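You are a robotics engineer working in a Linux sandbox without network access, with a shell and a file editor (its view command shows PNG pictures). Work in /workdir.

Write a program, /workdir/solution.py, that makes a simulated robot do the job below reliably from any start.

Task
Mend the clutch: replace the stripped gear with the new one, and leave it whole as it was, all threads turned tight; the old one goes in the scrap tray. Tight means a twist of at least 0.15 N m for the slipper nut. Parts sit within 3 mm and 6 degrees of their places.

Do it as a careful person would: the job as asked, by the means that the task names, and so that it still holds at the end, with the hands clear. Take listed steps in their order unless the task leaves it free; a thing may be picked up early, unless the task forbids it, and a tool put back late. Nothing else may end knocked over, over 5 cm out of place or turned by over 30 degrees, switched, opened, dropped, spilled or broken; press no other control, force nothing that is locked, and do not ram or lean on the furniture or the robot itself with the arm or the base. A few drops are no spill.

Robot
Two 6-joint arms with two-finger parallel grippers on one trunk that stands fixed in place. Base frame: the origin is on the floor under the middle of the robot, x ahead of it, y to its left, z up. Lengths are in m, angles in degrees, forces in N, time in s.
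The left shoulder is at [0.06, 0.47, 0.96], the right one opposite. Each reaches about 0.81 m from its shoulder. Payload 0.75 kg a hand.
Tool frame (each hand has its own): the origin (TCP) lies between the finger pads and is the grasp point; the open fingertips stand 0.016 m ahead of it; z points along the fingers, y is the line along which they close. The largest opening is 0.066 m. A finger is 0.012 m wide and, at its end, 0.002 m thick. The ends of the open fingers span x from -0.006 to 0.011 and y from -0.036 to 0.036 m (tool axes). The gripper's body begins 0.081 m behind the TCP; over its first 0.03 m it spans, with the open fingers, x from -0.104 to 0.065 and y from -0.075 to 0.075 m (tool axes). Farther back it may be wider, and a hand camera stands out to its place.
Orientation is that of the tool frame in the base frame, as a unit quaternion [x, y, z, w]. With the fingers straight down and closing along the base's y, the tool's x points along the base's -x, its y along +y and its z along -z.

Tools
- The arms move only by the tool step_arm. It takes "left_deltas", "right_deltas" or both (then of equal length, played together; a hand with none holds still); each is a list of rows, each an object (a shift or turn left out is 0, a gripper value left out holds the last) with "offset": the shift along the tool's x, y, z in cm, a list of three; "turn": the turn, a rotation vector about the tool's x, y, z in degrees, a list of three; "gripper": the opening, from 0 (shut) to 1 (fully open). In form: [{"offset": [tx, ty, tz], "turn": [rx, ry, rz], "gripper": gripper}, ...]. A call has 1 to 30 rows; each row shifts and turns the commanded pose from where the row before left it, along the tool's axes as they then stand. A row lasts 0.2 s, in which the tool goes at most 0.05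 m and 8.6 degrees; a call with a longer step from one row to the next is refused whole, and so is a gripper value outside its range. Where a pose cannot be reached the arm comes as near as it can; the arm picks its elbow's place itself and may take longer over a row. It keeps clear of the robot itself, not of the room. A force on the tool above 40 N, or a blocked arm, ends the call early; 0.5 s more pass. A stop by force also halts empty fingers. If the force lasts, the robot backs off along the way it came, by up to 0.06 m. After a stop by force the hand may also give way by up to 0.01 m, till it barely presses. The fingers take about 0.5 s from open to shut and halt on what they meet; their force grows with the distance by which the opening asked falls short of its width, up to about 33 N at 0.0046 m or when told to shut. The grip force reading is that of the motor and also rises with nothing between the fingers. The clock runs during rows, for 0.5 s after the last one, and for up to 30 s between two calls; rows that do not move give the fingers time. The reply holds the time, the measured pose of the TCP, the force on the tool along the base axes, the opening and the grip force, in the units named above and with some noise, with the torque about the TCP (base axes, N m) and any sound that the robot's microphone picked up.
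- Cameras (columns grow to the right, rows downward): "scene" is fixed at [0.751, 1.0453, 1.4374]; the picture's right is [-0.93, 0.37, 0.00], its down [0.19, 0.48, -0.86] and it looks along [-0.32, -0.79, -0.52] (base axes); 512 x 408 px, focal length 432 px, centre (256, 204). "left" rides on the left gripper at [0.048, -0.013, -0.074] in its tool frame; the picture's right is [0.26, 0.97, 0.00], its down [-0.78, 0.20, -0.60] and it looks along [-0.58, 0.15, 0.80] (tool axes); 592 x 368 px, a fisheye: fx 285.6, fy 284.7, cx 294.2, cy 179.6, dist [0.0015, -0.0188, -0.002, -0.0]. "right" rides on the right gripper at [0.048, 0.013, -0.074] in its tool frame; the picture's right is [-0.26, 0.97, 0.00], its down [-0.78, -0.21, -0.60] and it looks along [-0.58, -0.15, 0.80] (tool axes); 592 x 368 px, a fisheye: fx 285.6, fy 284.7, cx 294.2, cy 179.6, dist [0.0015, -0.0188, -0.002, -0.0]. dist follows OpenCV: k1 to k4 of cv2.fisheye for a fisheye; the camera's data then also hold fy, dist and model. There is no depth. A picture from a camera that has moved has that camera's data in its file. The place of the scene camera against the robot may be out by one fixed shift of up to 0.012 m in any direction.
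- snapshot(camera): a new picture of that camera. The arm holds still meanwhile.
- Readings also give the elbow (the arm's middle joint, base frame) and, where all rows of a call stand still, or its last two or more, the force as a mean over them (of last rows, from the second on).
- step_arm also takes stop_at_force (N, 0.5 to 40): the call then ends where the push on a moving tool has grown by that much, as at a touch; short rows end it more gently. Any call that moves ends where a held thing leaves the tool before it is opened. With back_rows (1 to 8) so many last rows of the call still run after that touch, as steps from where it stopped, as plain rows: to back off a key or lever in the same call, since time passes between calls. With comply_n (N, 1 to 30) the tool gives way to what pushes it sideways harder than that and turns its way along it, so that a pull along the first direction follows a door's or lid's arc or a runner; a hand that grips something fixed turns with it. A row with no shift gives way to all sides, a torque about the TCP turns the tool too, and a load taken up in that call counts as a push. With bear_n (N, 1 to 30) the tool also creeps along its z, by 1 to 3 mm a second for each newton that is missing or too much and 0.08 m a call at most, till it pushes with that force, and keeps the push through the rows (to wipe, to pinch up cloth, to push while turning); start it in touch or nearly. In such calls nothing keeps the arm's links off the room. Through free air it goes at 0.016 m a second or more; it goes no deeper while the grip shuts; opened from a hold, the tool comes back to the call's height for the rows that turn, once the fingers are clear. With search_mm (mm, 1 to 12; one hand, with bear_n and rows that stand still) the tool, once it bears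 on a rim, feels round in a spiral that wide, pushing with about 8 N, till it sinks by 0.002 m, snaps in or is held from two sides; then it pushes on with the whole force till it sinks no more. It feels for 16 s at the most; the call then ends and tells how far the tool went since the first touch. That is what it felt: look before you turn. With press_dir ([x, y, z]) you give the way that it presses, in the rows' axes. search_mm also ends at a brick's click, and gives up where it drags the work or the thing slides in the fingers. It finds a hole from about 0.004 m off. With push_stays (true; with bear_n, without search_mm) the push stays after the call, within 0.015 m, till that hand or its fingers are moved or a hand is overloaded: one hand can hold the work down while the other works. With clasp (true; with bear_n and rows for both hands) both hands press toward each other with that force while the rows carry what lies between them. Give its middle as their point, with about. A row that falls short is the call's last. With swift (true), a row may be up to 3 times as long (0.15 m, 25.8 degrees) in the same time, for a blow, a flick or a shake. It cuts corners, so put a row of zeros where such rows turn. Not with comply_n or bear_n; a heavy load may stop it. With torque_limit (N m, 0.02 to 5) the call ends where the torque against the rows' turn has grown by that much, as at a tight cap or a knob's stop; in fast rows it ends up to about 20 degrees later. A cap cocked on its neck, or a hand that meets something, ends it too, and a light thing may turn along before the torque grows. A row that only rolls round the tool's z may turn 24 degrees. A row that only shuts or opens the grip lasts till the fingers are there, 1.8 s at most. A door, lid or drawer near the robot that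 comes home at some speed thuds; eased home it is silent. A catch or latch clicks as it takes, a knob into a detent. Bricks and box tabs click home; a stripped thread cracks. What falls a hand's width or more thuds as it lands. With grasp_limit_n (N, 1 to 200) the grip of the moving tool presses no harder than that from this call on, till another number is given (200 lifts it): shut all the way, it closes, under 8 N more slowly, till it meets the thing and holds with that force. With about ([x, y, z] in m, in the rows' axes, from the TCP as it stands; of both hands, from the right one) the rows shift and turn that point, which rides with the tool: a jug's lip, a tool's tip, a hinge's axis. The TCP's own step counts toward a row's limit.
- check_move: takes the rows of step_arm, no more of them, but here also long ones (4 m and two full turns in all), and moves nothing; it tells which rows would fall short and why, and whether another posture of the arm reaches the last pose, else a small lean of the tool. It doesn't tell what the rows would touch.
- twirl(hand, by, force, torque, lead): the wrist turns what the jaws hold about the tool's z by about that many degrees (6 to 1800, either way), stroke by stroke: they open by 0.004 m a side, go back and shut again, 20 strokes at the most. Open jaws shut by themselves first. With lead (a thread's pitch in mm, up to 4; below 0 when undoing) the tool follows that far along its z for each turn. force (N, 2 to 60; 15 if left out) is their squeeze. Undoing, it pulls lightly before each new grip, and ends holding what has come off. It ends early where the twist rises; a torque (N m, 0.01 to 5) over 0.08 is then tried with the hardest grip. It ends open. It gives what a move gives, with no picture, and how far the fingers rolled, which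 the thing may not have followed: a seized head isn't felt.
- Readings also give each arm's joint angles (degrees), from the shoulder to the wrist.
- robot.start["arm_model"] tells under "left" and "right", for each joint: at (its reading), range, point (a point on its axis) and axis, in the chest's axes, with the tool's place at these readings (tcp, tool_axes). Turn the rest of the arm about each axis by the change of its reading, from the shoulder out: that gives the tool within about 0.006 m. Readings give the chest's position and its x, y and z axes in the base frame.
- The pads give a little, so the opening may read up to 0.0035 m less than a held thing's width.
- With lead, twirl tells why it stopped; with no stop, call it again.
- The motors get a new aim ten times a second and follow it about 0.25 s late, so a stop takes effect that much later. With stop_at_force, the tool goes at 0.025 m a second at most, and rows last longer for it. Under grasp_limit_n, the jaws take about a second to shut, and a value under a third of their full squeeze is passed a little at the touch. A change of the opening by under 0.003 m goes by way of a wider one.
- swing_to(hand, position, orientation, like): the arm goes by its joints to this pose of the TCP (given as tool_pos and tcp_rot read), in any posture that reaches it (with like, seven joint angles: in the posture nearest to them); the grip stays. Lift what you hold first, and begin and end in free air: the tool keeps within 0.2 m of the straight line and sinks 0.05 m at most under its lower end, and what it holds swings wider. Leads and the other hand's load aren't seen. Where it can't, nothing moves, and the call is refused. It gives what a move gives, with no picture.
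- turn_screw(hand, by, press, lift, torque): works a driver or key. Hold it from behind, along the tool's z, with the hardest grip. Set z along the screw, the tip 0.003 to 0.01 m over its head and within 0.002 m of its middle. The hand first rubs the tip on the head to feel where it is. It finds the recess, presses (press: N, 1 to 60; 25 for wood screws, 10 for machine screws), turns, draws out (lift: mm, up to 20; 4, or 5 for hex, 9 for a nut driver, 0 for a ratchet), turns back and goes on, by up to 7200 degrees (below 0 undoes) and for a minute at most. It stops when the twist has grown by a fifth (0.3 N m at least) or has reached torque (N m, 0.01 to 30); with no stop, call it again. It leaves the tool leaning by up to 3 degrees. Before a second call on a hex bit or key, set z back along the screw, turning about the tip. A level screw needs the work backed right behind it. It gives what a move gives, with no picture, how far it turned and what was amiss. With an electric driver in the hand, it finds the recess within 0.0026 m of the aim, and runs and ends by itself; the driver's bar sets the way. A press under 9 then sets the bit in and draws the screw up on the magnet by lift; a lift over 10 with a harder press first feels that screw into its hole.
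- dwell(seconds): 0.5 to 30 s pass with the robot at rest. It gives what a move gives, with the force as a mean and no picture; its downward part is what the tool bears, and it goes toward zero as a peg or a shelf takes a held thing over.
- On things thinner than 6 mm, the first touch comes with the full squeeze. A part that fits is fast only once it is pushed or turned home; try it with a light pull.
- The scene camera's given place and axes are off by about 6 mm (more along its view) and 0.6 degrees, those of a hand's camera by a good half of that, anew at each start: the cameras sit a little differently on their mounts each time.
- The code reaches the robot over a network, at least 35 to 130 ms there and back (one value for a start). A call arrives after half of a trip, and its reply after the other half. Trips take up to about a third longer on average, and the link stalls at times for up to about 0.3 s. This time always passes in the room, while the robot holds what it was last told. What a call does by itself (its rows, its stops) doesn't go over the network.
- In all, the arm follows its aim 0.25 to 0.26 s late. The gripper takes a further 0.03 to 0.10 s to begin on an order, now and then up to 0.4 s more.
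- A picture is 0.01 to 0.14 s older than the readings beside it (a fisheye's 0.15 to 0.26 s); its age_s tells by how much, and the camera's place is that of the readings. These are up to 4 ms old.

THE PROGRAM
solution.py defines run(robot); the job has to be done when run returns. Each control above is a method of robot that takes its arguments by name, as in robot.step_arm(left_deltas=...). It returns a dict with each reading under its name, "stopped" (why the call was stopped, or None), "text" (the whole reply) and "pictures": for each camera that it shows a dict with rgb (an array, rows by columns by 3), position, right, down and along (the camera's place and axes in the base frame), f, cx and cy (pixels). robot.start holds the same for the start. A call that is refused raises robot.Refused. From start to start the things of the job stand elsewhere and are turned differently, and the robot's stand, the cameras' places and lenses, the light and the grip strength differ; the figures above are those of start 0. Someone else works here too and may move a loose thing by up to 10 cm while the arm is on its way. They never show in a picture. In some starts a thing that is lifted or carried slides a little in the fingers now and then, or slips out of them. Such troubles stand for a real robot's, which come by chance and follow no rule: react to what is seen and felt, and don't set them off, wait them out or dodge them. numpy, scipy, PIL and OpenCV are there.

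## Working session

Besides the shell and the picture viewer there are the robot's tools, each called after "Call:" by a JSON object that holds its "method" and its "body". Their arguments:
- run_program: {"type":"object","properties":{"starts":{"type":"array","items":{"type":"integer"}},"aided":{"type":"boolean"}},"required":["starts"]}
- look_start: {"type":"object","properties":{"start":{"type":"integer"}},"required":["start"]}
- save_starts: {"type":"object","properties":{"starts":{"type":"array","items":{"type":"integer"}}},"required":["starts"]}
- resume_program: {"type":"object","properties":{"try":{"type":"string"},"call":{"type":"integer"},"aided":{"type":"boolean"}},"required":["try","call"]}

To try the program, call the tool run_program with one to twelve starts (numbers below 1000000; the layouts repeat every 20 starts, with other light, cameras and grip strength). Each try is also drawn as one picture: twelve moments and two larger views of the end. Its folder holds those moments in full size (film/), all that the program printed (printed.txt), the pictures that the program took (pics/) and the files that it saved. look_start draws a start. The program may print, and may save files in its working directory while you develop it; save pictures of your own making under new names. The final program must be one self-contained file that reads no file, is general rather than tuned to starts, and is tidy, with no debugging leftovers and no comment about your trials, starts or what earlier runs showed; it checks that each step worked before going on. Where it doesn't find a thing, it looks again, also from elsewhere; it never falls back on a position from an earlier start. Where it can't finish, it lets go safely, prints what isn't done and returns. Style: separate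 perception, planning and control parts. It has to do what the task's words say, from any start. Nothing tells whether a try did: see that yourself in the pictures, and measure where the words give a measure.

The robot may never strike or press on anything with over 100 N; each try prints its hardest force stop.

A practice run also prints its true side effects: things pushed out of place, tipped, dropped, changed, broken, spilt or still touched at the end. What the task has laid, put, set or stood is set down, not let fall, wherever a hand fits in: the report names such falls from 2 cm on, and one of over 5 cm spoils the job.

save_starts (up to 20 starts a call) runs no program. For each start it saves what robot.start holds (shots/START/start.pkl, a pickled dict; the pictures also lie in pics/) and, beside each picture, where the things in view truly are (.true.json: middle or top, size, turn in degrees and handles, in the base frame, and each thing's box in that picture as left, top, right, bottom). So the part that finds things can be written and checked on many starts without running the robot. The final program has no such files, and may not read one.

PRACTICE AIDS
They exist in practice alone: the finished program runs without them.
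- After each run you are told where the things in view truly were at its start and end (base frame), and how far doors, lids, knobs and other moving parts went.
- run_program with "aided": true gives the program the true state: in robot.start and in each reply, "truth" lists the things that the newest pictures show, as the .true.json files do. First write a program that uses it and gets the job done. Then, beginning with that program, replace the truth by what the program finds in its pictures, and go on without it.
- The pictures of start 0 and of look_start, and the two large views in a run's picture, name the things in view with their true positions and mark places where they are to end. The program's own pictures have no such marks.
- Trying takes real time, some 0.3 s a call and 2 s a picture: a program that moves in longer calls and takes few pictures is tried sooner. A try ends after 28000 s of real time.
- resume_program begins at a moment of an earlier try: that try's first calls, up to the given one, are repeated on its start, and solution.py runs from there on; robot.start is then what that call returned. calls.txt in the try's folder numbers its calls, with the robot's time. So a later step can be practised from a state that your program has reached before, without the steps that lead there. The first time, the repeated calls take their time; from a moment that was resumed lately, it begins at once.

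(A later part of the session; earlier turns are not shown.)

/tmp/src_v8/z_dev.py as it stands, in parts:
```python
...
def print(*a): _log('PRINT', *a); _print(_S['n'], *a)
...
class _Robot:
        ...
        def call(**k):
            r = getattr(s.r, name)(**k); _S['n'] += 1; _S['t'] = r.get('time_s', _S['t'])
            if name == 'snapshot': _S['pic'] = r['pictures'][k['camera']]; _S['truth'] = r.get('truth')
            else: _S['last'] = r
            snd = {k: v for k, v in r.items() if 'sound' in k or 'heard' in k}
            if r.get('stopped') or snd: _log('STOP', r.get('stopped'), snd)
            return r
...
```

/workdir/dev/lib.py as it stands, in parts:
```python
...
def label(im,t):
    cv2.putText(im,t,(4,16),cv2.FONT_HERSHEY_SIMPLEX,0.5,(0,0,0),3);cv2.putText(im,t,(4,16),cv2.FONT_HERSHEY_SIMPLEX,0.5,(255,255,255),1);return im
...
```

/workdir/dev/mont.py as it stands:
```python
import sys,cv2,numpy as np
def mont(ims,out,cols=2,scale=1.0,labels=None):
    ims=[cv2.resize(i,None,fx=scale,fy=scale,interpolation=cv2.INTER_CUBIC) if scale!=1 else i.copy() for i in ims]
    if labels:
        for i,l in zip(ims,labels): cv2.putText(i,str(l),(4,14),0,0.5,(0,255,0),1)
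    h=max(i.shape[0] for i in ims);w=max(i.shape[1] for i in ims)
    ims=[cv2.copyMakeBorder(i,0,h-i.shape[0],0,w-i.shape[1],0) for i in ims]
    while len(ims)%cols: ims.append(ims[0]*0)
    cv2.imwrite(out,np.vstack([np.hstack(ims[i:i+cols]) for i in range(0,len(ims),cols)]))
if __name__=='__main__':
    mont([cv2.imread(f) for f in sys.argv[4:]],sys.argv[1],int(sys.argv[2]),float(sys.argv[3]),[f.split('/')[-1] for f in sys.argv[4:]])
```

Call:
{"method": "run_program", "body": {"starts": [412,413,414,415,416,417,418,419,420,421]}}

```text
start 412: the program ran to its end; ended at 980 s after 834 calls; force stops 0; side effects: none; picture: runs/031_start412/film.png
truly, at the start (base frame, m): new gear middle [0.473, 0.047, 0.854], turned 86.0 degrees; pressure plate middle [0.368, 0.16, 0.925], turned -90.0 degrees; slipper spring middle [0.368, 0.16, 0.938], turned -90.0 degrees; spring retainer middle [0.368, 0.16, 0.949], turned -90.0 degrees; slipper nut middle [0.368, 0.16, 0.958], turned -90.0 degrees; stripped gear middle [0.368, 0.16, 0.915], turned -90.0 degrees; scrap tray top [0.351, -0.029, 0.854], turned -62.0 degrees; steering wheel middle [0.566, 0.306, 1.002], turned to 0.0 degrees (shut 0.0, open 35.0); transmitter power switch middle [0.607, 0.367, 1.042], slid to 0.0 (shut 0.0, open 0.008); steering trim knob middle [0.607, 0.318, 1.043], turned to -0.0 degrees (shut -90.0, open 90.0); radio transmitter middle [0.61, 0.332, 0.966], turned -90.0 degrees; throttle trigger middle [0.61, 0.359, 0.951], turned to -0.0 degrees (shut 0.0, open 24.0); gearbox middle [0.378, 0.16, 0.906], turned -90.0 degrees; clutch leaflet middle [0.375, 0.593, 0.983], turned -91.0 degrees; yellow-ringed spare front wheel middle [0.56, 0.2, 0.867],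 turned -90.0 degrees; red charging lead middle [0.623, 0.535, 0.853]
truly, at the end (base frame, m): new gear middle [0.368, 0.16, 0.915], turned 137.0 degrees; pressure plate middle [0.368, 0.16, 0.925], turned -42.0 degrees; slipper spring middle [0.368, 0.16, 0.938], turned -92.0 degrees; slipper nut middle [0.368, 0.16, 0.958], turned -101.0 degrees; stripped gear middle [0.352, -0.029, 0.858], turned -66.0 degrees; scrap tray top [0.351, -0.029, 0.854], turned -62.0 degrees; steering wheel middle [0.566, 0.306, 1.002], turned to 0.0 degrees (shut 0.0, open 35.0); clutch leaflet middle [0.375, 0.593, 0.983], turned -91.0 degrees; steering trim knob middle [0.607, 0.318, 1.043], turned to -0.0 degrees (shut -90.0, open 90.0); gearbox middle [0.378, 0.16, 0.906], turned -90.0 degrees; radio transmitter middle [0.61, 0.332, 0.966], turned -90.0 degrees
truly, parts that move: steering wheel turns from 0 (shut) to 35 (open) degrees: 0 at the start, 0 to 0 on the way, 0 at the end; transmitter power switch slides from 0 (shut) to 8 (open) mm: 0 at the start, 0 to 0 on the way, 0 at the end; steering trim knob turns from -90 (shut) to 90 (open) degrees: -0 at the start, -0 to -0 on the way, -0 at the end; throttle trigger turns from 0 (shut) to 24 (open) degrees: -0 at the start, -0 to -0 on the way, -0 at the end; truing lever turns from 0 (shut) to 28 (open) degrees: -0 at the start, -0 to -0 on the way, -0 at the end; truer arbor turns from 0 (shut) to 360 (open) degrees: -0 at the start, -0 to -0 on the way, -0 at the end; truer switch slides from 0 (shut) to 12 (open) mm: 0 at the start, 0 to 0 on the way, 0 at the end
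The nut is tight: it resists with 0.27 N m.
The clutch is mended.

start 413: the program ran to its end; ended at 1009 s after 896 calls; force stops 0; side effects: none; picture: runs/031_start413/film.png
truly, at the start (base frame, m): new gear middle [0.482, -0.05, 0.854], turned 136.0 degrees; pressure plate middle [0.368, 0.16, 0.925], turned -90.0 degrees; slipper spring middle [0.368, 0.16, 0.938], turned -90.0 degrees; slipper nut middle [0.368, 0.16, 0.958], turned -90.0 degrees; stripped gear middle [0.368, 0.16, 0.915], turned -90.0 degrees; scrap tray top [0.367, -0.048, 0.854], turned -96.0 degrees; scrap tray middle [0.367, -0.048, 0.86], turned -96.0 degrees; steering wheel middle [0.566, 0.306, 1.002], turned to 0.0 degrees (shut 0.0, open 35.0); gearbox middle [0.378, 0.16, 0.906], turned -90.0 degrees; steering trim knob middle [0.607, 0.318, 1.043], turned to -0.0 degrees (shut -90.0, open 90.0); transmitter power switch middle [0.607, 0.367, 1.042], slid to 0.0 (shut 0.0, open 0.008); truing lever middle [0.626, 0.053, 1.005], turned to -0.0 degrees (shut 0.0, open 28.0); radio transmitter middle [0.61, 0.332, 0.966], turned -90.0 degrees; clutch leaflet middle [0.414, 0.595, 0.983], turned -90.0 degrees; truer arbor middle [0.633, 0.03, 0.92], turned to -0.0 degrees (shut 0.0, open 360.0); sanding block middle [0.59, -0.165, 0.865], turned 0.0 degrees
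truly, at the end (base frame, m): new gear middle [0.367, 0.161, 0.915], turned -179.0 degrees; pressure plate middle [0.366, 0.161, 0.925], turned -93.0 degrees; slipper spring middle [0.366, 0.161, 0.938], turned -130.0 degrees; spring retainer middle [0.366, 0.161, 0.949], turned -93.0 degrees; slipper nut middle [0.366, 0.161, 0.958], turned -128.0 degrees; stripped gear middle [0.367, -0.045, 0.858], turned -104.0 degrees; scrap tray top [0.367, -0.048, 0.854], turned -96.0 degrees; clutch leaflet middle [0.414, 0.595, 0.983], turned -90.0 degrees; steering trim knob middle [0.607, 0.318, 1.043], turned to -0.0 degrees (shut -90.0, open 90.0); gearbox middle [0.376, 0.16, 0.906], turned -91.0 degrees; radio transmitter middle [0.61, 0.332, 0.966], turned -90.0 degrees
truly, parts that move: steering wheel turns from 0 (shut) to 35 (open) degrees: 0 at the start, 0 to 0 on the way, 0 at the end; steering trim knob turns from -90 (shut) to 90 (open) degrees: -0 at the start, -0 to -0 on the way, -0 at the end; transmitter power switch slides from 0 (shut) to 8 (open) mm: 0 at the start, 0 to 0 on the way, 0 at the end; truing lever turns from 0 (shut) to 28 (open) degrees: -0 at the start, -0 to -0 on the way, -0 at the end; truer arbor turns from 0 (shut) to 360 (open) degrees: -0 at the start, -0 to -0 on the way, -0 at the end; truer switch slides from 0 (shut) to 12 (open) mm: 0 at the start, 0 to 0 on the way, 0 at the end; throttle trigger turns from 0 (shut) to 24 (open) degrees: -0 at the start, -0 to -0 on the way, -0 at the end
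The nut is tight: it resists with 0.35 N m.
The clutch is mended.

start 414: the program ran to its end; ended at 1153 s after 955 calls; force stops 0; side effects: none; picture: runs/031_start414/film.png
truly, at the start (base frame, m): new gear middle [0.493, 0.197, 0.854], turned -61.0 degrees; pressure plate middle [0.368, 0.26, 0.925], turned -90.0 degrees; slipper nut middle [0.368, 0.26, 0.958], turned -90.0 degrees; stripped gear middle [0.368, 0.26, 0.915], turned -90.0 degrees; scrap tray top [0.379, 0.116, 0.854], turned -104.0 degrees; steering wheel middle [0.566, 0.406, 1.002], turned to 0.0 degrees (shut 0.0, open 35.0); gearbox middle [0.378, 0.26, 0.906], turned -90.0 degrees; steering trim knob middle [0.607, 0.418, 1.043], turned to -0.0 degrees (shut -90.0, open 90.0); transmitter power switch middle [0.607, 0.467, 1.042], slid to 0.0 (shut 0.0, open 0.008); radio transmitter middle [0.61, 0.432, 0.966], turned -90.0 degrees; yellow-ringed spare front wheel middle [0.56, 0.3, 0.867], turned -90.0 degrees; scrap tray middle [0.379, 0.116, 0.86], turned -104.0 degrees
truly, at the end (base frame, m): new gear middle [0.368, 0.26, 0.915], turned 84.0 degrees; pressure plate middle [0.368, 0.261, 0.925], turned -91.0 degrees; slipper spring middle [0.367, 0.261, 0.938], turned 175.0 degrees; slipper nut middle [0.368, 0.26, 0.958], turned -138.0 degrees; stripped gear middle [0.38, 0.117, 0.858], turned -140.0 degrees; scrap tray top [0.379, 0.116, 0.854], turned -104.0 degrees; gearbox middle [0.378, 0.26, 0.906], turned -90.0 degrees; steering wheel middle [0.566, 0.406, 1.002], turned to 0.0 degrees (shut 0.0, open 35.0); scrap tray middle [0.379, 0.116, 0.86], turned -104.0 degrees; radio transmitter middle [0.61, 0.432, 0.966], turned -90.0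 degrees; yellow-ringed spare front wheel middle [0.56, 0.3, 0.867], turned -90.0 degrees
truly, parts that move: steering wheel turns from 0 (shut) to 35 (open) degrees: 0 at the start, 0 to 0 on the way, 0 at the end; steering trim knob turns from -90 (shut) to 90 (open) degrees: -0 at the start, -0 to -0 on the way, -0 at the end; transmitter power switch slides from 0 (shut) to 8 (open) mm: 0 at the start, 0 to 0 on the way, 0 at the end; truing lever turns from 0 (shut) to 28 (open) degrees: -0 at the start, -0 to -0 on the way, -0 at the end; truer switch slides from 0 (shut) to 12 (open) mm: 0 at the start, 0 to 0 on the way, 0 at the end; truer arbor turns from 0 (shut) to 360 (open) degrees: -0 at the start, -0 to -0 on the way, -0 at the end; throttle trigger turns from 0 (shut) to 24 (open) degrees: -0 at the start, -0 to -0 on the way, -0 at the end
Setback: the slipper nut has left the fingers.
Setback: the spring has left the fingers.
solution.py:383: RuntimeWarning: divide by zero encountered in divide
  share = (z - points[..., 2]) / sight[..., 2]
Setback: the spring is nowhere to be seen.
Setback: the spring is nowhere to be seen.
Setback: the spring is nowhere to be seen.
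Setback: the spring is nowhere to be seen.
The nut is tight: it resists with 0.27 N m.
The clutch is mended.

start 415: the program ran to its end; ended at 907 s after 813 calls; force stops 0; side effects: none; picture: runs/031_start415/film.png
truly, at the start (base frame, m): new gear middle [0.386, 0.0, 0.854], turned -3.0 degrees; pressure plate middle [0.318, 0.11, 0.925], turned -90.0 degrees; slipper spring middle [0.318, 0.11, 0.938], turned -90.0 degrees; spring retainer middle [0.318, 0.11, 0.949], turned -90.0 degrees; slipper nut middle [0.318, 0.11, 0.958], turned -90.0 degrees; stripped gear middle [0.318, 0.11, 0.915], turned -90.0 degrees; scrap tray top [0.398, -0.113, 0.854], turned -103.0 degrees; scrap tray middle [0.398, -0.113, 0.86], turned -103.0 degrees; steering wheel middle [0.516, 0.256, 1.002], turned to 0.0 degrees (shut 0.0, open 35.0); gearbox middle [0.328, 0.11, 0.906], turned -90.0 degrees; steering trim knob middle [0.557, 0.268, 1.043], turned to -0.0 degrees (shut -90.0, open 90.0); transmitter power switch middle [0.557, 0.317, 1.042], slid to 0.0 (shut 0.0, open 0.008); truing lever middle [0.576, 0.003, 1.005], turned to -0.0 degrees (shut 0.0, open 28.0); radio transmitter middle [0.56, 0.282, 0.966], turned -90.0 degrees; truer arbor middle [0.583, -0.02, 0.92], turned to -0.0 degrees (shut 0.0, open 360.0); truer switch middle [0.544, 0.054, 0.89], slid to 0.0 (shut 0.0, open 0.012)
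truly, at the end (base frame, m): new gear middle [0.317, 0.111, 0.915], turned 107.0 degrees; pressure plate middle [0.317, 0.111, 0.925], turned -92.0 degrees; slipper spring middle [0.317, 0.111, 0.938], turned -93.0 degrees; slipper nut middle [0.317, 0.111, 0.958], turned 175.0 degrees; stripped gear middle [0.398, -0.113, 0.858], turned -105.0 degrees; scrap tray top [0.398, -0.113, 0.854], turned -103.0 degrees; steering wheel middle [0.516, 0.256, 1.002], turned to 0.0 degrees (shut 0.0, open 35.0); clutch leaflet middle [0.325, 0.604, 0.983], turned -91.0 degrees; radio transmitter middle [0.56, 0.282, 0.966], turned -90.0 degrees; gearbox middle [0.327, 0.111, 0.906], turned -91.0 degrees; scrap tray middle [0.398, -0.113, 0.86], turned -103.0 degrees; sanding block middle [0.54, -0.215, 0.865], turned 0.0 degrees; yellow-ringed spare front wheel middle [0.51, 0.15, 0.867], turned -90.0 degrees
truly, parts that move: steering wheel turns from 0 (shut) to 35 (open) degrees: 0 at the start, 0 to 0 on the way, 0 at the end; steering trim knob turns from -90 (shut) to 90 (open) degrees: -0 at the start, -0 to -0 on the way, -0 at the end; transmitter power switch slides from 0 (shut) to 8 (open) mm: 0 at the start, 0 to 0 on the way, 0 at the end; truing lever turns from 0 (shut) to 28 (open) degrees: -0 at the start, -0 to -0 on the way, -0 at the end; truer arbor turns from 0 (shut) to 360 (open) degrees: -0 at the start, -0 to -0 on the way, -0 at the end; truer switch slides from 0 (shut) to 12 (open) mm: 0 at the start, 0 to 0 on the way, 0 at the end; throttle trigger turns from 0 (shut) to 24 (open) degrees: -0 at the start, -0 to -0 on the way, -0 at the end
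The nut is tight: it resists with 0.28 N m.
The clutch is mended.

start 416: the program ran to its end; ended at 957 s after 856 calls; force stops 0; side effects: none; picture: runs/031_start416/film.png
truly, at the start (base frame, m): new gear middle [0.393, -0.034, 0.854], turned 128.0 degrees; pressure plate middle [0.318, 0.16, 0.925], turned -90.0 degrees; slipper nut middle [0.318, 0.16, 0.958], turned -90.0 degrees; stripped gear middle [0.318, 0.16, 0.915], turned -90.0 degrees; scrap tray top [0.282, -0.06, 0.854], turned -82.0 degrees; steering wheel middle [0.516, 0.306, 1.002], turned to 0.0 degrees (shut 0.0, open 35.0); steering trim knob middle [0.557, 0.318, 1.043], turned to -0.0 degrees (shut -90.0, open 90.0); transmitter power switch middle [0.557, 0.367, 1.042], slid to 0.0 (shut 0.0, open 0.008); gearbox middle [0.328, 0.16, 0.906], turned -90.0 degrees; radio transmitter middle [0.56, 0.332, 0.966], turned -90.0 degrees; throttle trigger middle [0.56, 0.359, 0.951], turned to -0.0 degrees (shut 0.0, open 24.0); yellow-ringed spare front wheel middle [0.51, 0.2, 0.867], turned -90.0 degrees; truing lever middle [0.576, 0.053, 1.005], turned to -0.0 degrees (shut 0.0, open 28.0); truer arbor middle [0.583, 0.03, 0.92], turned to -0.0 degrees (shut 0.0, open 360.0)
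truly, at the end (base frame, m): new gear middle [0.318, 0.161, 0.915], turned 178.0 degrees; pressure plate middle [0.318, 0.16, 0.925], turned -100.0 degrees; slipper spring middle [0.317, 0.161, 0.938], turned 125.0 degrees; slipper nut middle [0.318, 0.16, 0.958], turned -125.0 degrees; stripped gear middle [0.283, -0.062, 0.858], turned -78.0 degrees; scrap tray top [0.282, -0.061, 0.854], turned -82.0 degrees; steering wheel middle [0.516, 0.306, 1.002], turned to 0.0 degrees (shut 0.0, open 35.0); transmitter power switch middle [0.557, 0.367, 1.042], slid to 0.0 (shut 0.0, open 0.008); steering trim knob middle [0.557, 0.318, 1.043], turned to -0.0 degrees (shut -90.0, open 90.0); gearbox middle [0.328, 0.16, 0.906], turned -90.0 degrees; radio transmitter middle [0.56, 0.332, 0.966], turned -90.0 degrees; throttle trigger middle [0.56, 0.359, 0.951], turned to -0.0 degrees (shut 0.0, open 24.0); clutch leaflet middle [0.338, 0.679, 0.983], turned -93.0 degrees; yellow-ringed spare front wheel middle [0.51, 0.2, 0.867], turned -90.0 degrees; scrap tray middle [0.282, -0.061, 0.86], turned -82.0 degrees
truly, parts that move: steering wheel turns from 0 (shut) to 35 (open) degrees: 0 at the start, 0 to 0 on the way, 0 at the end; steering trim knob turns from -90 (shut) to 90 (open) degrees: -0 at the start, -0 to -0 on the way, -0 at the end; transmitter power switch slides from 0 (shut) to 8 (open) mm: 0 at the start, 0 to 0 on the way, 0 at the end; throttle trigger turns from 0 (shut) to 24 (open) degrees: -0 at the start, -0 to -0 on the way, -0 at the end; truing lever turns from 0 (shut) to 28 (open) degrees: -0 at the start, -0 to -0 on the way, -0 at the end; truer arbor turns from 0 (shut) to 360 (open) degrees: -0 at the start, -0 to -0 on the way, -0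 at the end; truer switch slides from 0 (shut) to 12 (open) mm: 0 at the start, 0 to 0 on the way, 0 at the end
The nut is tight: it resists with 0.29 N m.
The clutch is mended.

start 417: the program ran to its end; ended at 961 s after 750 calls; force stops 0; side effects: none; picture: runs/031_start417/film.png
truly, at the start (base frame, m): new gear middle [0.348, -0.035, 0.854], turned -29.0 degrees; pressure plate middle [0.368, 0.11, 0.925], turned -90.0 degrees; slipper spring middle [0.368, 0.11, 0.938], turned -90.0 degrees; spring retainer middle [0.368, 0.11, 0.949], turned -90.0 degrees; slipper nut middle [0.368, 0.11, 0.958], turned -90.0 degrees; stripped gear middle [0.368, 0.11, 0.915], turned -90.0 degrees; scrap tray top [0.367, -0.199, 0.854], turned -81.0 degrees; steering wheel middle [0.566, 0.256, 1.002], turned to 0.0 degrees (shut 0.0, open 35.0); gearbox middle [0.378, 0.11, 0.906], turned -90.0 degrees; scrap tray middle [0.367, -0.199, 0.86], turned -81.0 degrees; steering trim knob middle [0.607, 0.268, 1.043], turned to -0.0 degrees (shut -90.0, open 90.0); transmitter power switch middle [0.607, 0.317, 1.042], slid to 0.0 (shut 0.0, open 0.008); radio transmitter middle [0.61, 0.282, 0.966], turned -90.0 degrees; throttle trigger middle [0.61, 0.309, 0.951], turned to -0.0 degrees (shut 0.0, open 24.0); yellow-ringed spare front wheel middle [0.56, 0.15, 0.867], turned -90.0 degrees; clutch leaflet middle [0.369, 0.573, 0.983], turned -88.0 degrees
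truly, at the end (base frame, m): new gear middle [0.368, 0.111, 0.915], turned 22.0 degrees; slipper nut middle [0.393, 0.226, 0.855], turned -110.0 degrees; stripped gear middle [0.367, -0.198, 0.858], turned -104.0 degrees; scrap tray top [0.368, -0.199, 0.854], turned -81.0 degrees; clutch leaflet middle [0.369, 0.573, 0.983], turned -88.0 degrees; scrap tray middle [0.368, -0.199, 0.86], turned -81.0 degrees; steering wheel middle [0.566, 0.256, 1.002], turned to 0.0 degrees (shut 0.0, open 35.0); steering trim knob middle [0.607, 0.268, 1.043], turned to -0.0 degrees (shut -90.0, open 90.0); gearbox middle [0.378, 0.11, 0.906], turned -90.0 degrees; radio transmitter middle [0.61, 0.282, 0.966], turned -90.0 degrees
truly, parts that move: steering wheel turns from 0 (shut) to 35 (open) degrees: 0 at the start, 0 to 0 on the way, 0 at the end; steering trim knob turns from -90 (shut) to 90 (open) degrees: -0 at the start, -0 to -0 on the way, -0 at the end; transmitter power switch slides from 0 (shut) to 8 (open) mm: 0 at the start, 0 to 0 on the way, 0 at the end; throttle trigger turns from 0 (shut) to 24 (open) degrees: -0 at the start, -0 to -0 on the way, -0 at the end; truing lever turns from 0 (shut) to 28 (open) degrees: -0 at the start, -0 to -0 on the way, -0 at the end; truer arbor turns from 0 (shut) to 360 (open) degrees: -0 at the start, -0 to -0 on the way, -0 at the end; truer switch slides from 0 (shut) to 12 (open) mm: 0 at the start, 0 to 0 on the way, 0 at the end
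Setback: the pressure plate has left the fingers.
Setback: the pressure plate is nowhere to be seen.
Setback: the pressure plate is nowhere to be seen.
Setback: the pressure plate is nowhere to be seen.
Setback: the pressure plate is nowhere to be seen.
Setback: the pressure plate is nowhere to be seen.
Setback: the pressure plate is nowhere to be seen.
Setback: the pressure plate is nowhere to be seen.
Not done: put the pressure plate on the shaft; put the spring on the shaft; put the spring retainer on the shaft; put the slipper nut on the shaft; tighten the slipper nut.

start 418: the program ran to its end; ended at 1005 s after 866 calls; force stops 0; side effects: none; picture: runs/031_start418/film.png
truly, at the start (base frame, m): new gear middle [0.308, -0.118, 0.854], turned -113.0 degrees; pressure plate middle [0.368, 0.06, 0.925], turned -90.0 degrees; slipper nut middle [0.368, 0.06, 0.958], turned -90.0 degrees; stripped gear middle [0.368, 0.06, 0.915], turned -90.0 degrees; scrap tray top [0.424, -0.172, 0.854], turned -74.0 degrees; gearbox middle [0.378, 0.06, 0.906], turned -90.0 degrees; scrap tray middle [0.424, -0.172, 0.86], turned -74.0 degrees; steering wheel middle [0.566, 0.206, 1.002], turned to 0.0 degrees (shut 0.0, open 35.0); steering trim knob middle [0.607, 0.218, 1.043], turned to -0.0 degrees (shut -90.0, open 90.0); truing lever middle [0.626, -0.047, 1.005], turned to -0.0 degrees (shut 0.0, open 28.0); transmitter power switch middle [0.607, 0.267, 1.042], slid to 0.0 (shut 0.0, open 0.008); yellow-ringed spare front wheel middle [0.56, 0.1, 0.867], turned -90.0 degrees; radio transmitter middle [0.61, 0.232, 0.966], turned -90.0 degrees; clutch leaflet middle [0.391, 0.464, 0.983], turned -91.0 degrees; truer arbor middle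 [0.633, -0.07, 0.92], turned to -0.0 degrees (shut 0.0, open 360.0); throttle trigger middle [0.61, 0.259, 0.951], turned to -0.0 degrees (shut 0.0, open 24.0)
truly, at the end (base frame, m): new gear middle [0.365, 0.063, 0.915], turned -5.0 degrees; pressure plate middle [0.365, 0.063, 0.925], turned -104.0 degrees; slipper spring middle [0.365, 0.063, 0.938], turned -95.0 degrees; slipper nut middle [0.365, 0.063, 0.958], turned -171.0 degrees; stripped gear middle [0.42, -0.171, 0.858], turned -90.0 degrees; scrap tray top [0.424, -0.172, 0.854], turned -74.0 degrees; clutch leaflet middle [0.391, 0.464, 0.983], turned -91.0 degrees; steering wheel middle [0.566, 0.206, 1.002], turned to 0.0 degrees (shut 0.0, open 35.0); steering trim knob middle [0.607, 0.218, 1.043], turned to -0.0 degrees (shut -90.0, open 90.0); scrap tray middle [0.424, -0.172, 0.86], turned -74.0 degrees; throttle trigger middle [0.61, 0.259, 0.951], turned to -0.0 degrees (shut 0.0, open 24.0); radio transmitter middle [0.61, 0.232, 0.966], turned -90.0 degrees; gearbox middle [0.375, 0.062, 0.906], turned -93.0 degrees
truly, parts that move: steering wheel turns from 0 (shut) to 35 (open) degrees: 0 at the start, 0 to 0 on the way, 0 at the end; steering trim knob turns from -90 (shut) to 90 (open) degrees: -0 at the start, -0 to -0 on the way, -0 at the end; truing lever turns from 0 (shut) to 28 (open) degrees: -0 at the start, -0 to -0 on the way, -0 at the end; transmitter power switch slides from 0 (shut) to 8 (open) mm: 0 at the start, 0 to 0 on the way, 0 at the end; truer arbor turns from 0 (shut) to 360 (open) degrees: -0 at the start, -0 to -0 on the way, -0 at the end; throttle trigger turns from 0 (shut) to 24 (open) degrees: -0 at the start, -0 to -0 on the way, -0 at the end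; truer switch slides from 0 (shut) to 12 (open) mm: 0 at the start, 0 to 0 on the way, 0 at the end
The nut is tight: it resists with 0.26 N m.
The clutch is mended.

start 419: the program ran to its end; ended at 1137 s after 979 calls; force stops 0; side effects: none; picture: runs/031_start419/film.png
truly, at the start (base frame, m): new gear middle [0.468, 0.036, 0.854], turned -22.0 degrees; pressure plate middle [0.418, 0.16, 0.925], turned -90.0 degrees; slipper spring middle [0.418, 0.16, 0.938], turned -90.0 degrees; slipper nut middle [0.418, 0.16, 0.958], turned -90.0 degrees; stripped gear middle [0.418, 0.16, 0.915], turned -90.0 degrees; scrap tray top [0.471, -0.105, 0.854], turned -160.0 degrees; gearbox middle [0.428, 0.16, 0.906], turned -90.0 degrees; scrap tray middle [0.471, -0.105, 0.86], turned -160.0 degrees; steering wheel middle [0.616, 0.306, 1.002], turned to 0.0 degrees (shut 0.0, open 35.0); steering trim knob middle [0.657, 0.318, 1.043], turned to -0.0 degrees (shut -90.0, open 90.0); yellow-ringed spare front wheel middle [0.61, 0.2, 0.867], turned -90.0 degrees; transmitter power switch middle [0.657, 0.367, 1.042], slid to 0.0 (shut 0.0, open 0.008); truing lever middle [0.676, 0.053, 1.005], turned to -0.0 degrees (shut 0.0, open 28.0); radio transmitter middle [0.66, 0.332, 0.966], turned -90.0 degrees; throttle trigger middle [0.66, 0.359, 0.951], turned to -0.0 degrees (shut 0.0, open 24.0); sanding block middle [0.64, -0.165, 0.865], turned 0.0 degrees
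truly, at the end (base frame, m): new gear middle [0.415, 0.161, 0.915], turned 12.0 degrees; pressure plate middle [0.415, 0.161, 0.925], turned -94.0 degrees; slipper spring middle [0.415, 0.161, 0.938], turned -98.0 degrees; slipper nut middle [0.415, 0.161, 0.958], turned -173.0 degrees; stripped gear middle [0.468, -0.105, 0.858], turned -143.0 degrees; scrap tray top [0.471, -0.105, 0.854], turned -160.0 degrees; steering wheel middle [0.616, 0.306, 1.002], turned to 0.0 degrees (shut 0.0, open 35.0); gearbox middle [0.425, 0.161, 0.906], turned -92.0 degrees; clutch leaflet middle [0.443, 0.667, 0.983], turned -95.0 degrees
truly, parts that move: steering wheel turns from 0 (shut) to 35 (open) degrees: 0 at the start, 0 to 0 on the way, 0 at the end; steering trim knob turns from -90 (shut) to 90 (open) degrees: -0 at the start, -0 to -0 on the way, -0 at the end; transmitter power switch slides from 0 (shut) to 8 (open) mm: 0 at the start, 0 to 0 on the way, 0 at the end; truing lever turns from 0 (shut) to 28 (open) degrees: -0 at the start, -0 to -0 on the way, -0 at the end; throttle trigger turns from 0 (shut) to 24 (open) degrees: -0 at the start, -0 to -0 on the way, -0 at the end; truer arbor turns from 0 (shut) to 360 (open) degrees: -0 at the start, -0 to -0 on the way, -0 at the end; truer switch slides from 0 (shut) to 12 (open) mm: 0 at the start, 0 to 0 on the way, 0 at the end
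Setback: the right camera's views of the gearbox do not agree.
The nut is tight: it resists with 0.28 N m.
The clutch is mended.

start 420: the program ran to its end; ended at 917 s after 798 calls; force stops 0; side effects: none; picture: runs/031_start420/film.png
truly, at the start (base frame, m): new gear middle [0.405, -0.009, 0.854], turned 28.0 degrees; pressure plate middle [0.318, 0.16, 0.925], turned -90.0 degrees; slipper spring middle [0.318, 0.16, 0.938], turned -90.0 degrees; spring retainer middle [0.318, 0.16, 0.949], turned -90.0 degrees; slipper nut middle [0.318, 0.16, 0.958], turned -90.0 degrees; stripped gear middle [0.318, 0.16, 0.915], turned -90.0 degrees; scrap tray top [0.288, -0.122, 0.854], turned -76.0 degrees; steering wheel middle [0.516, 0.306, 1.002], turned to 0.0 degrees (shut 0.0, open 35.0); steering trim knob middle [0.557, 0.318, 1.043], turned to -0.0 degrees (shut -90.0, open 90.0); transmitter power switch middle [0.557, 0.367, 1.042], slid to 0.0 (shut 0.0, open 0.008); scrap tray middle [0.288, -0.122, 0.86], turned -76.0 degrees; radio transmitter middle [0.56, 0.332, 0.966], turned -90.0 degrees; throttle trigger middle [0.56, 0.359, 0.951], turned to -0.0 degrees (shut 0.0, open 24.0); gearbox middle [0.328, 0.16, 0.906], turned -90.0 degrees; clutch leaflet middle [0.335, 0.569, 0.983], turned -92.0 degrees; yellow-ringed spare front wheel middle [0.51, 0.2, 0.867], turned -90.0 degrees
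truly, at the end (base frame, m): new gear middle [0.318, 0.16, 0.915], turned 66.0 degrees; pressure plate middle [0.318, 0.16, 0.925], turned -92.0 degrees; slipper spring middle [0.317, 0.161, 0.938], turned -92.0 degrees; slipper nut middle [0.318, 0.16, 0.958], turned -126.0 degrees; stripped gear middle [0.288, -0.121, 0.858], turned -79.0 degrees; scrap tray top [0.288, -0.122, 0.854], turned -76.0 degrees; steering wheel middle [0.516, 0.306, 1.002], turned to 0.0 degrees (shut 0.0, open 35.0); transmitter power switch middle [0.557, 0.367, 1.042], slid to 0.0 (shut 0.0, open 0.008); steering trim knob middle [0.557, 0.318, 1.043], turned to -0.0 degrees (shut -90.0, open 90.0); clutch leaflet middle [0.335, 0.569, 0.983], turned -92.0 degrees; gearbox middle [0.328, 0.16, 0.906], turned -90.0 degrees; radio transmitter middle [0.56, 0.332, 0.966], turned -90.0 degrees; throttle trigger middle [0.56, 0.359, 0.951], turned to -0.0 degrees (shut 0.0, open 24.0); scrap tray middle [0.288, -0.122, 0.86], turned -76.0 degrees; yellow-ringed spare front wheel middle [0.51, 0.2, 0.867], turned -90.0 degrees
truly, parts that move: steering wheel turns from 0 (shut) to 35 (open) degrees: 0 at the start, 0 to 0 on the way, 0 at the end; steering trim knob turns from -90 (shut) to 90 (open) degrees: -0 at the start, -0 to -0 on the way, -0 at the end; transmitter power switch slides from 0 (shut) to 8 (open) mm: 0 at the start, 0 to 0 on the way, 0 at the end; throttle trigger turns from 0 (shut) to 24 (open) degrees: -0 at the start, -0 to -0 on the way, -0 at the end; truing lever turns from 0 (shut) to 28 (open) degrees: -0 at the start, -0 to -0 on the way, -0 at the end; truer switch slides from 0 (shut) to 12 (open) mm: 0 at the start, 0 to 0 on the way, 0 at the end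; truer arbor turns from 0 (shut) to 360 (open) degrees: -0 at the start, -0 to -0 on the way, -0 at the end
The nut is tight: it resists with 0.30 N m.
The clutch is mended.

start 421: the program ran to its end; ended at 926 s after 773 calls; force stops 0; side effects: none; picture: runs/031_start421/film.png
truly, at the start (base frame, m): new gear middle [0.387, 0.051, 0.854], turned 90.0 degrees; pressure plate middle [0.418, 0.16, 0.925], turned -90.0 degrees; slipper spring middle [0.418, 0.16, 0.938], turned -90.0 degrees; spring retainer middle [0.418, 0.16, 0.949], turned -90.0 degrees; slipper nut middle [0.418, 0.16, 0.958], turned -90.0 degrees; stripped gear middle [0.418, 0.16, 0.915], turned -90.0 degrees; scrap tray top [0.463, -0.088, 0.854], turned -56.0 degrees; steering wheel middle [0.616, 0.306, 1.002], turned to 0.0 degrees (shut 0.0, open 35.0); gearbox middle [0.428, 0.16, 0.906], turned -90.0 degrees; steering trim knob middle [0.657, 0.318, 1.043], turned to -0.0 degrees (shut -90.0, open 90.0); transmitter power switch middle [0.657, 0.367, 1.042], slid to 0.0 (shut 0.0, open 0.008); scrap tray middle [0.463, -0.088, 0.86], turned -56.0 degrees; radio transmitter middle [0.66, 0.332, 0.966], turned -90.0 degrees; throttle trigger middle [0.66, 0.359, 0.951], turned to -0.0 degrees (shut 0.0, open 24.0); clutch leaflet middle [0.468, 0.64, 0.983], turned -90.0 degrees; yellow-ringed spare front wheel middle [0.61, 0.2, 0.867], turned -90.0 degrees
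truly, at the end (base frame, m): new gear middle [0.418, 0.16, 0.915], turned 127.0 degrees; pressure plate middle [0.418, 0.16, 0.925], turned -91.0 degrees; slipper spring middle [0.418, 0.16, 0.938], turned -91.0 degrees; slipper nut middle [0.418, 0.16, 0.958], turned -114.0 degrees; stripped gear middle [0.462, -0.088, 0.858], turned -78.0 degrees; scrap tray top [0.463, -0.088, 0.854], turned -56.0 degrees; steering wheel middle [0.616, 0.306, 1.002], turned to 0.0 degrees (shut 0.0, open 35.0); gearbox middle [0.428, 0.16, 0.906], turned -90.0 degrees; clutch leaflet middle [0.468, 0.64, 0.983], turned -90.0 degrees; steering trim knob middle [0.657, 0.318, 1.043], turned to -0.0 degrees (shut -90.0, open 90.0)
truly, parts that move: steering wheel turns from 0 (shut) to 35 (open) degrees: 0 at the start, 0 to 0 on the way, 0 at the end; steering trim knob turns from -90 (shut) to 90 (open) degrees: -0 at the start, -0 to -0 on the way, -0 at the end; transmitter power switch slides from 0 (shut) to 8 (open) mm: 0 at the start, 0 to 0 on the way, 0 at the end; throttle trigger turns from 0 (shut) to 24 (open) degrees: -0 at the start, -0 to -0 on the way, -0 at the end; truing lever turns from 0 (shut) to 28 (open) degrees: -0 at the start, -0 to -0 on the way, -0 at the end; truer arbor turns from 0 (shut) to 360 (open) degrees: -0 at the start, -0 to -0 on the way, -0 at the end; truer switch slides from 0 (shut) to 12 (open) mm: 0 at the start, 0 to 0 on the way, 0 at the end
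The nut is tight: it resists with 0.27 N m.
The clutch is mended.
```

```bash
cd /workdir; grep -vE "step_arm$|snapshot$" runs/031_start417/calls.txt | head -5 | cut -c1-200; ls runs/031_start417/pics | grep png | sed -n '48,66p' | paste -sd' '; ls runs/031_start417/film | paste -sd' '
```

```text
447_right.png 449_right.png 454_right.png 467_right.png 489_right.png 495_left.png 528_left.png 602_left.png 607_left.png 631_left.png 633_left.png 637_left.png 641_left.png 643_left.png 646_left.png 649_left.png 653_left.png 656_left.png 659_left.png
00_0s.png 01_46s.png 02_82s.png 03_116s.png 04_165s.png 05_228s.png 06_347s.png 07_477s.png 08_625s.png 09_734s.png 10_859s.png 11_961s.png
```

View /workdir/runs/031_start417/film.png

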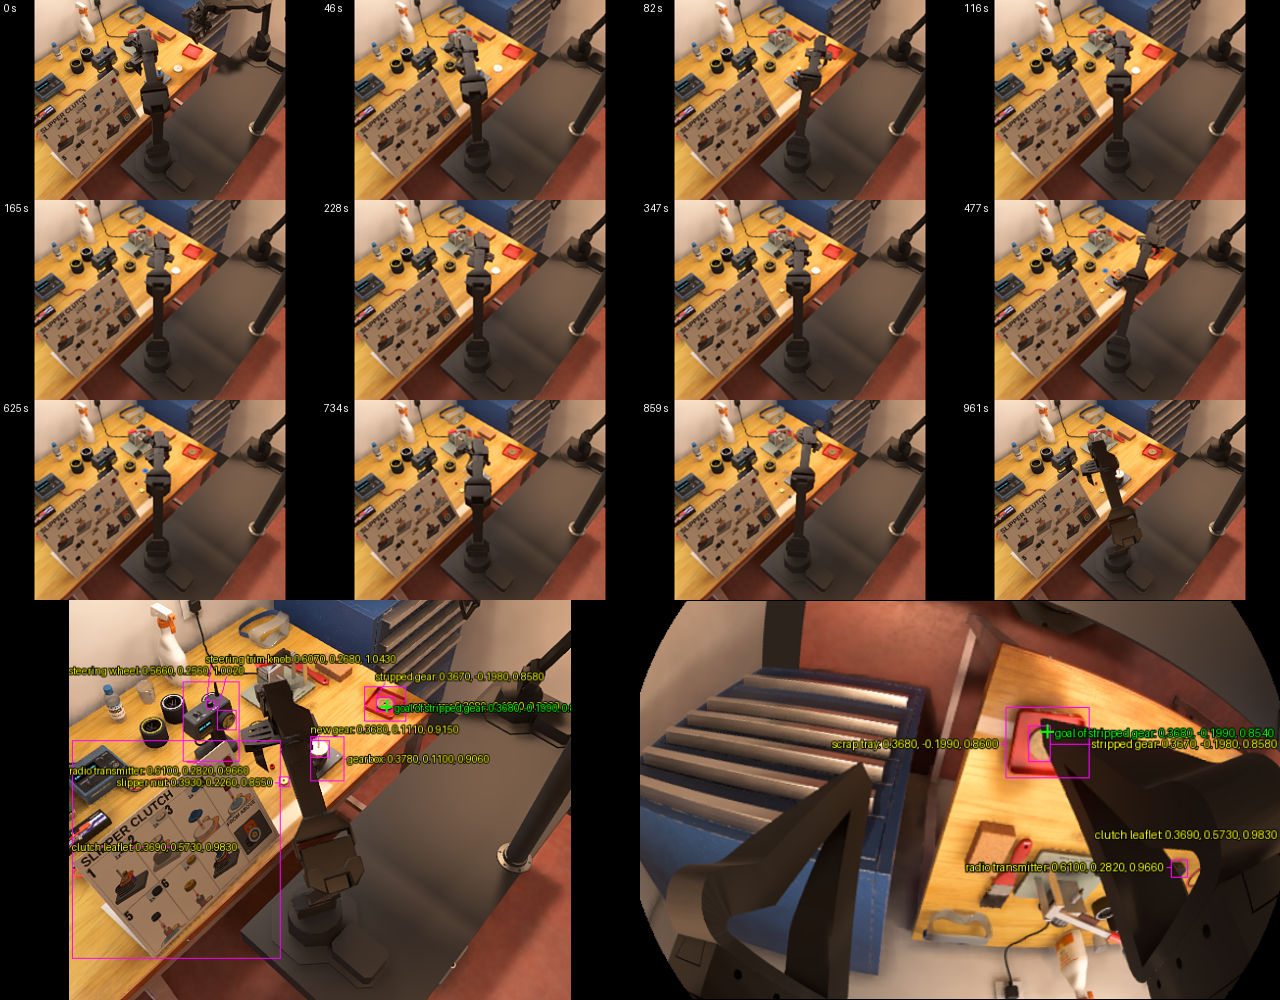

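```bash
cd /workdir/dev; cat > pm.py <<'EOF'
"""pm.py run cols scale call... : montage of a try's pictures"""
import sys,glob,cv2
from lib import mont,label
run,cols,sc,*c=sys.argv[1:]
mont([label(cv2.imread(glob.glob(f'/workdir/runs/{run}/pics/{int(n):03d}_*.png')[0]),n) for n in c],'/tmp/m.png',int(cols),float(sc))
EOF
python pm.py 031_start417 3 0.75 607 631 633 637 641 643 646 649 653
```

```text
(no output)
```

View /tmp/m.png

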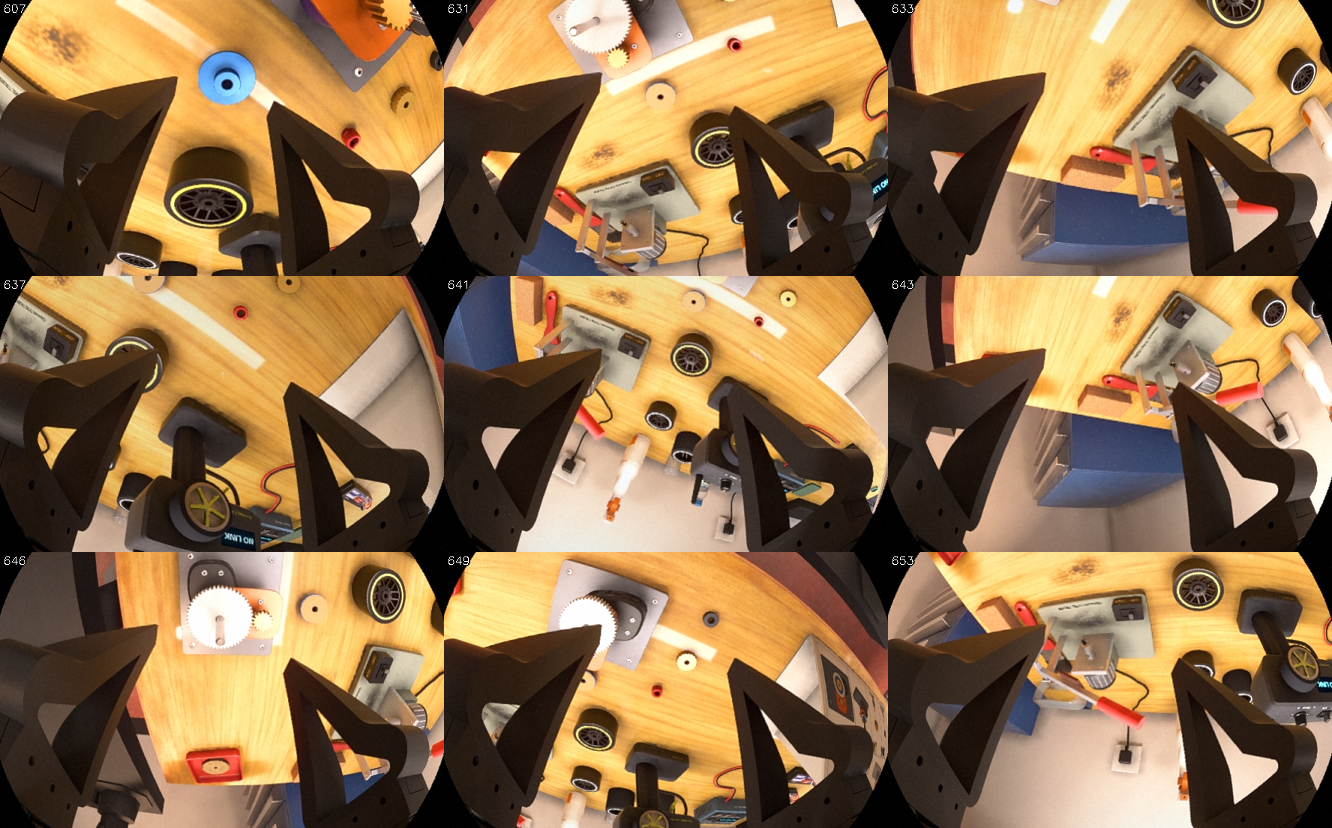

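```bash
cd /workdir/dev; cat x_topple.py; cat > /tmp/a.py <<'EOF'
import sys;sys.path.insert(0,'/workdir/dev')
from lib import *
ims=[]
for n,(x,y) in ((631,(661-444,96)),(641,(693-444,300-276)),(646,(313,608-552))):
    im=cv2.imread(f'/workdir/runs/031_start417/pics/{n}_left.png');x,y=int(x/.75),int(y/.75)
    c=im[max(y-32,0):max(y-32,0)+64,x-32:x+32];ims.append(cv2.resize(c,None,fx=5,fy=5,interpolation=cv2.INTER_CUBIC))
    h=cv2.cvtColor(cv2.blur(np.float32(im),(5,5)),cv2.COLOR_BGR2HSV);print(h[y-1,x+9],h[y,x+35])
mont(ims,'/tmp/m.png',3,1)
EOF
python /tmp/a.py; ls ../runs/031_start414/pics | grep png | sed 's/_left.png//' | paste -sd' '
```

```text
def _tilt(part):
    name = {'spring': 'slipper spring'}.get(part.name, part.name)
    return [t['tilt'] for t in _S['truth'] if t['name'] == name]
def _experiment(m):
    m.survey(); m.unscrew(); a = m.arm; b = m.bench
    def topple(part):
        for lean in (-38, -33, -28, -23) if part == PLATE else (-30, -25, -20):
            place = b.loose[part][:3, 3]
            try: tool = b.grasp(part, place, Hold(a.linkage, lean)); break
            except Mishap: pass
        else: return print('cannot topple', part.name)
        def pick(p, g):
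            place = b.loose[p][:3, 3]; t = grasp_pose(p, place, heading(tool) + 180, lean)
            return Hold(a.linkage, RIGHTING_LEAN), t, shift(*place) @ turn(z=heading(t) + 180)
        b.pick = pick
        try: m.take_from_bench(part, BENCH)
        finally: del b.pick
        m.strays.add(part); m.set_down(part, BENCH)
    for part in (NUT, RETAINER, SPRING, PLATE):
        if not m.attempt(partial(m.bring, part, BENCH)): break
        try: topple(part)
        except Mishap as e: print('topple:', e)
        print('toppled', part.name, _tilt(part))
        ok = m.attempt(partial(m.bring, part, BENCH))
        print('righted', part.name, ok, _tilt(part))
    m.attempt(a.rest)
[ 37.78   0.44 254.48] [ 39.21   0.54 254.52]
[ 36.13   0.45 245.16] [ 46.57   0.16 247.16]
[ 36.81   0.45 253.12] [ 37.13   0.58 254.08]
000 000_right.png 000_scene.png 005 008 011 013 016 018 021 024 026 029 031 034 037 042 052 064 077 092 106 119 132 150 155 169 177 179 183 206 219 224 242 249 251 255 259 261 266 268 270 273 276 280 283 286 288 292 296 298 302 305 307 310 312 317 320 323 325 328 332 335 339 341 343 346 349 353 356 359 361 364 369 371 375 377 379 382 385 389 392 395 397 400 425 443 446 472 489 492 512 523 528 551 562 568 588 649 654 674 711 715 734 773 777 793 825 829 850 886 888 900 910 918 926 932 943 976
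```

View /tmp/m.png

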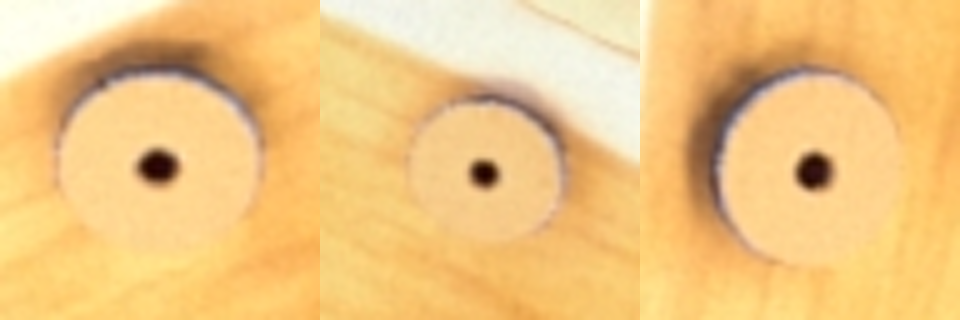

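```bash
cd /workdir/dev; python pm.py 031_start414 3 0.75 242 249 251 395 397 400
```

```text
(no output)
```

```bash
cd /workdir && wc -l solution.py src/* && diff -r src /tmp/src_v8 && echo same && ls
```

```text
  1720 solution.py
   215 src/a_geometry.py
    81 src/b_model.py
   476 src/c_perception.py
   285 src/d_planning.py
   190 src/e_control.py
   473 src/f_task.py
    88 src/z_dev.py
  3528 total
same
build.sh
dev
pics
runs
shots
solution.py
src
start0
trace.txt
```

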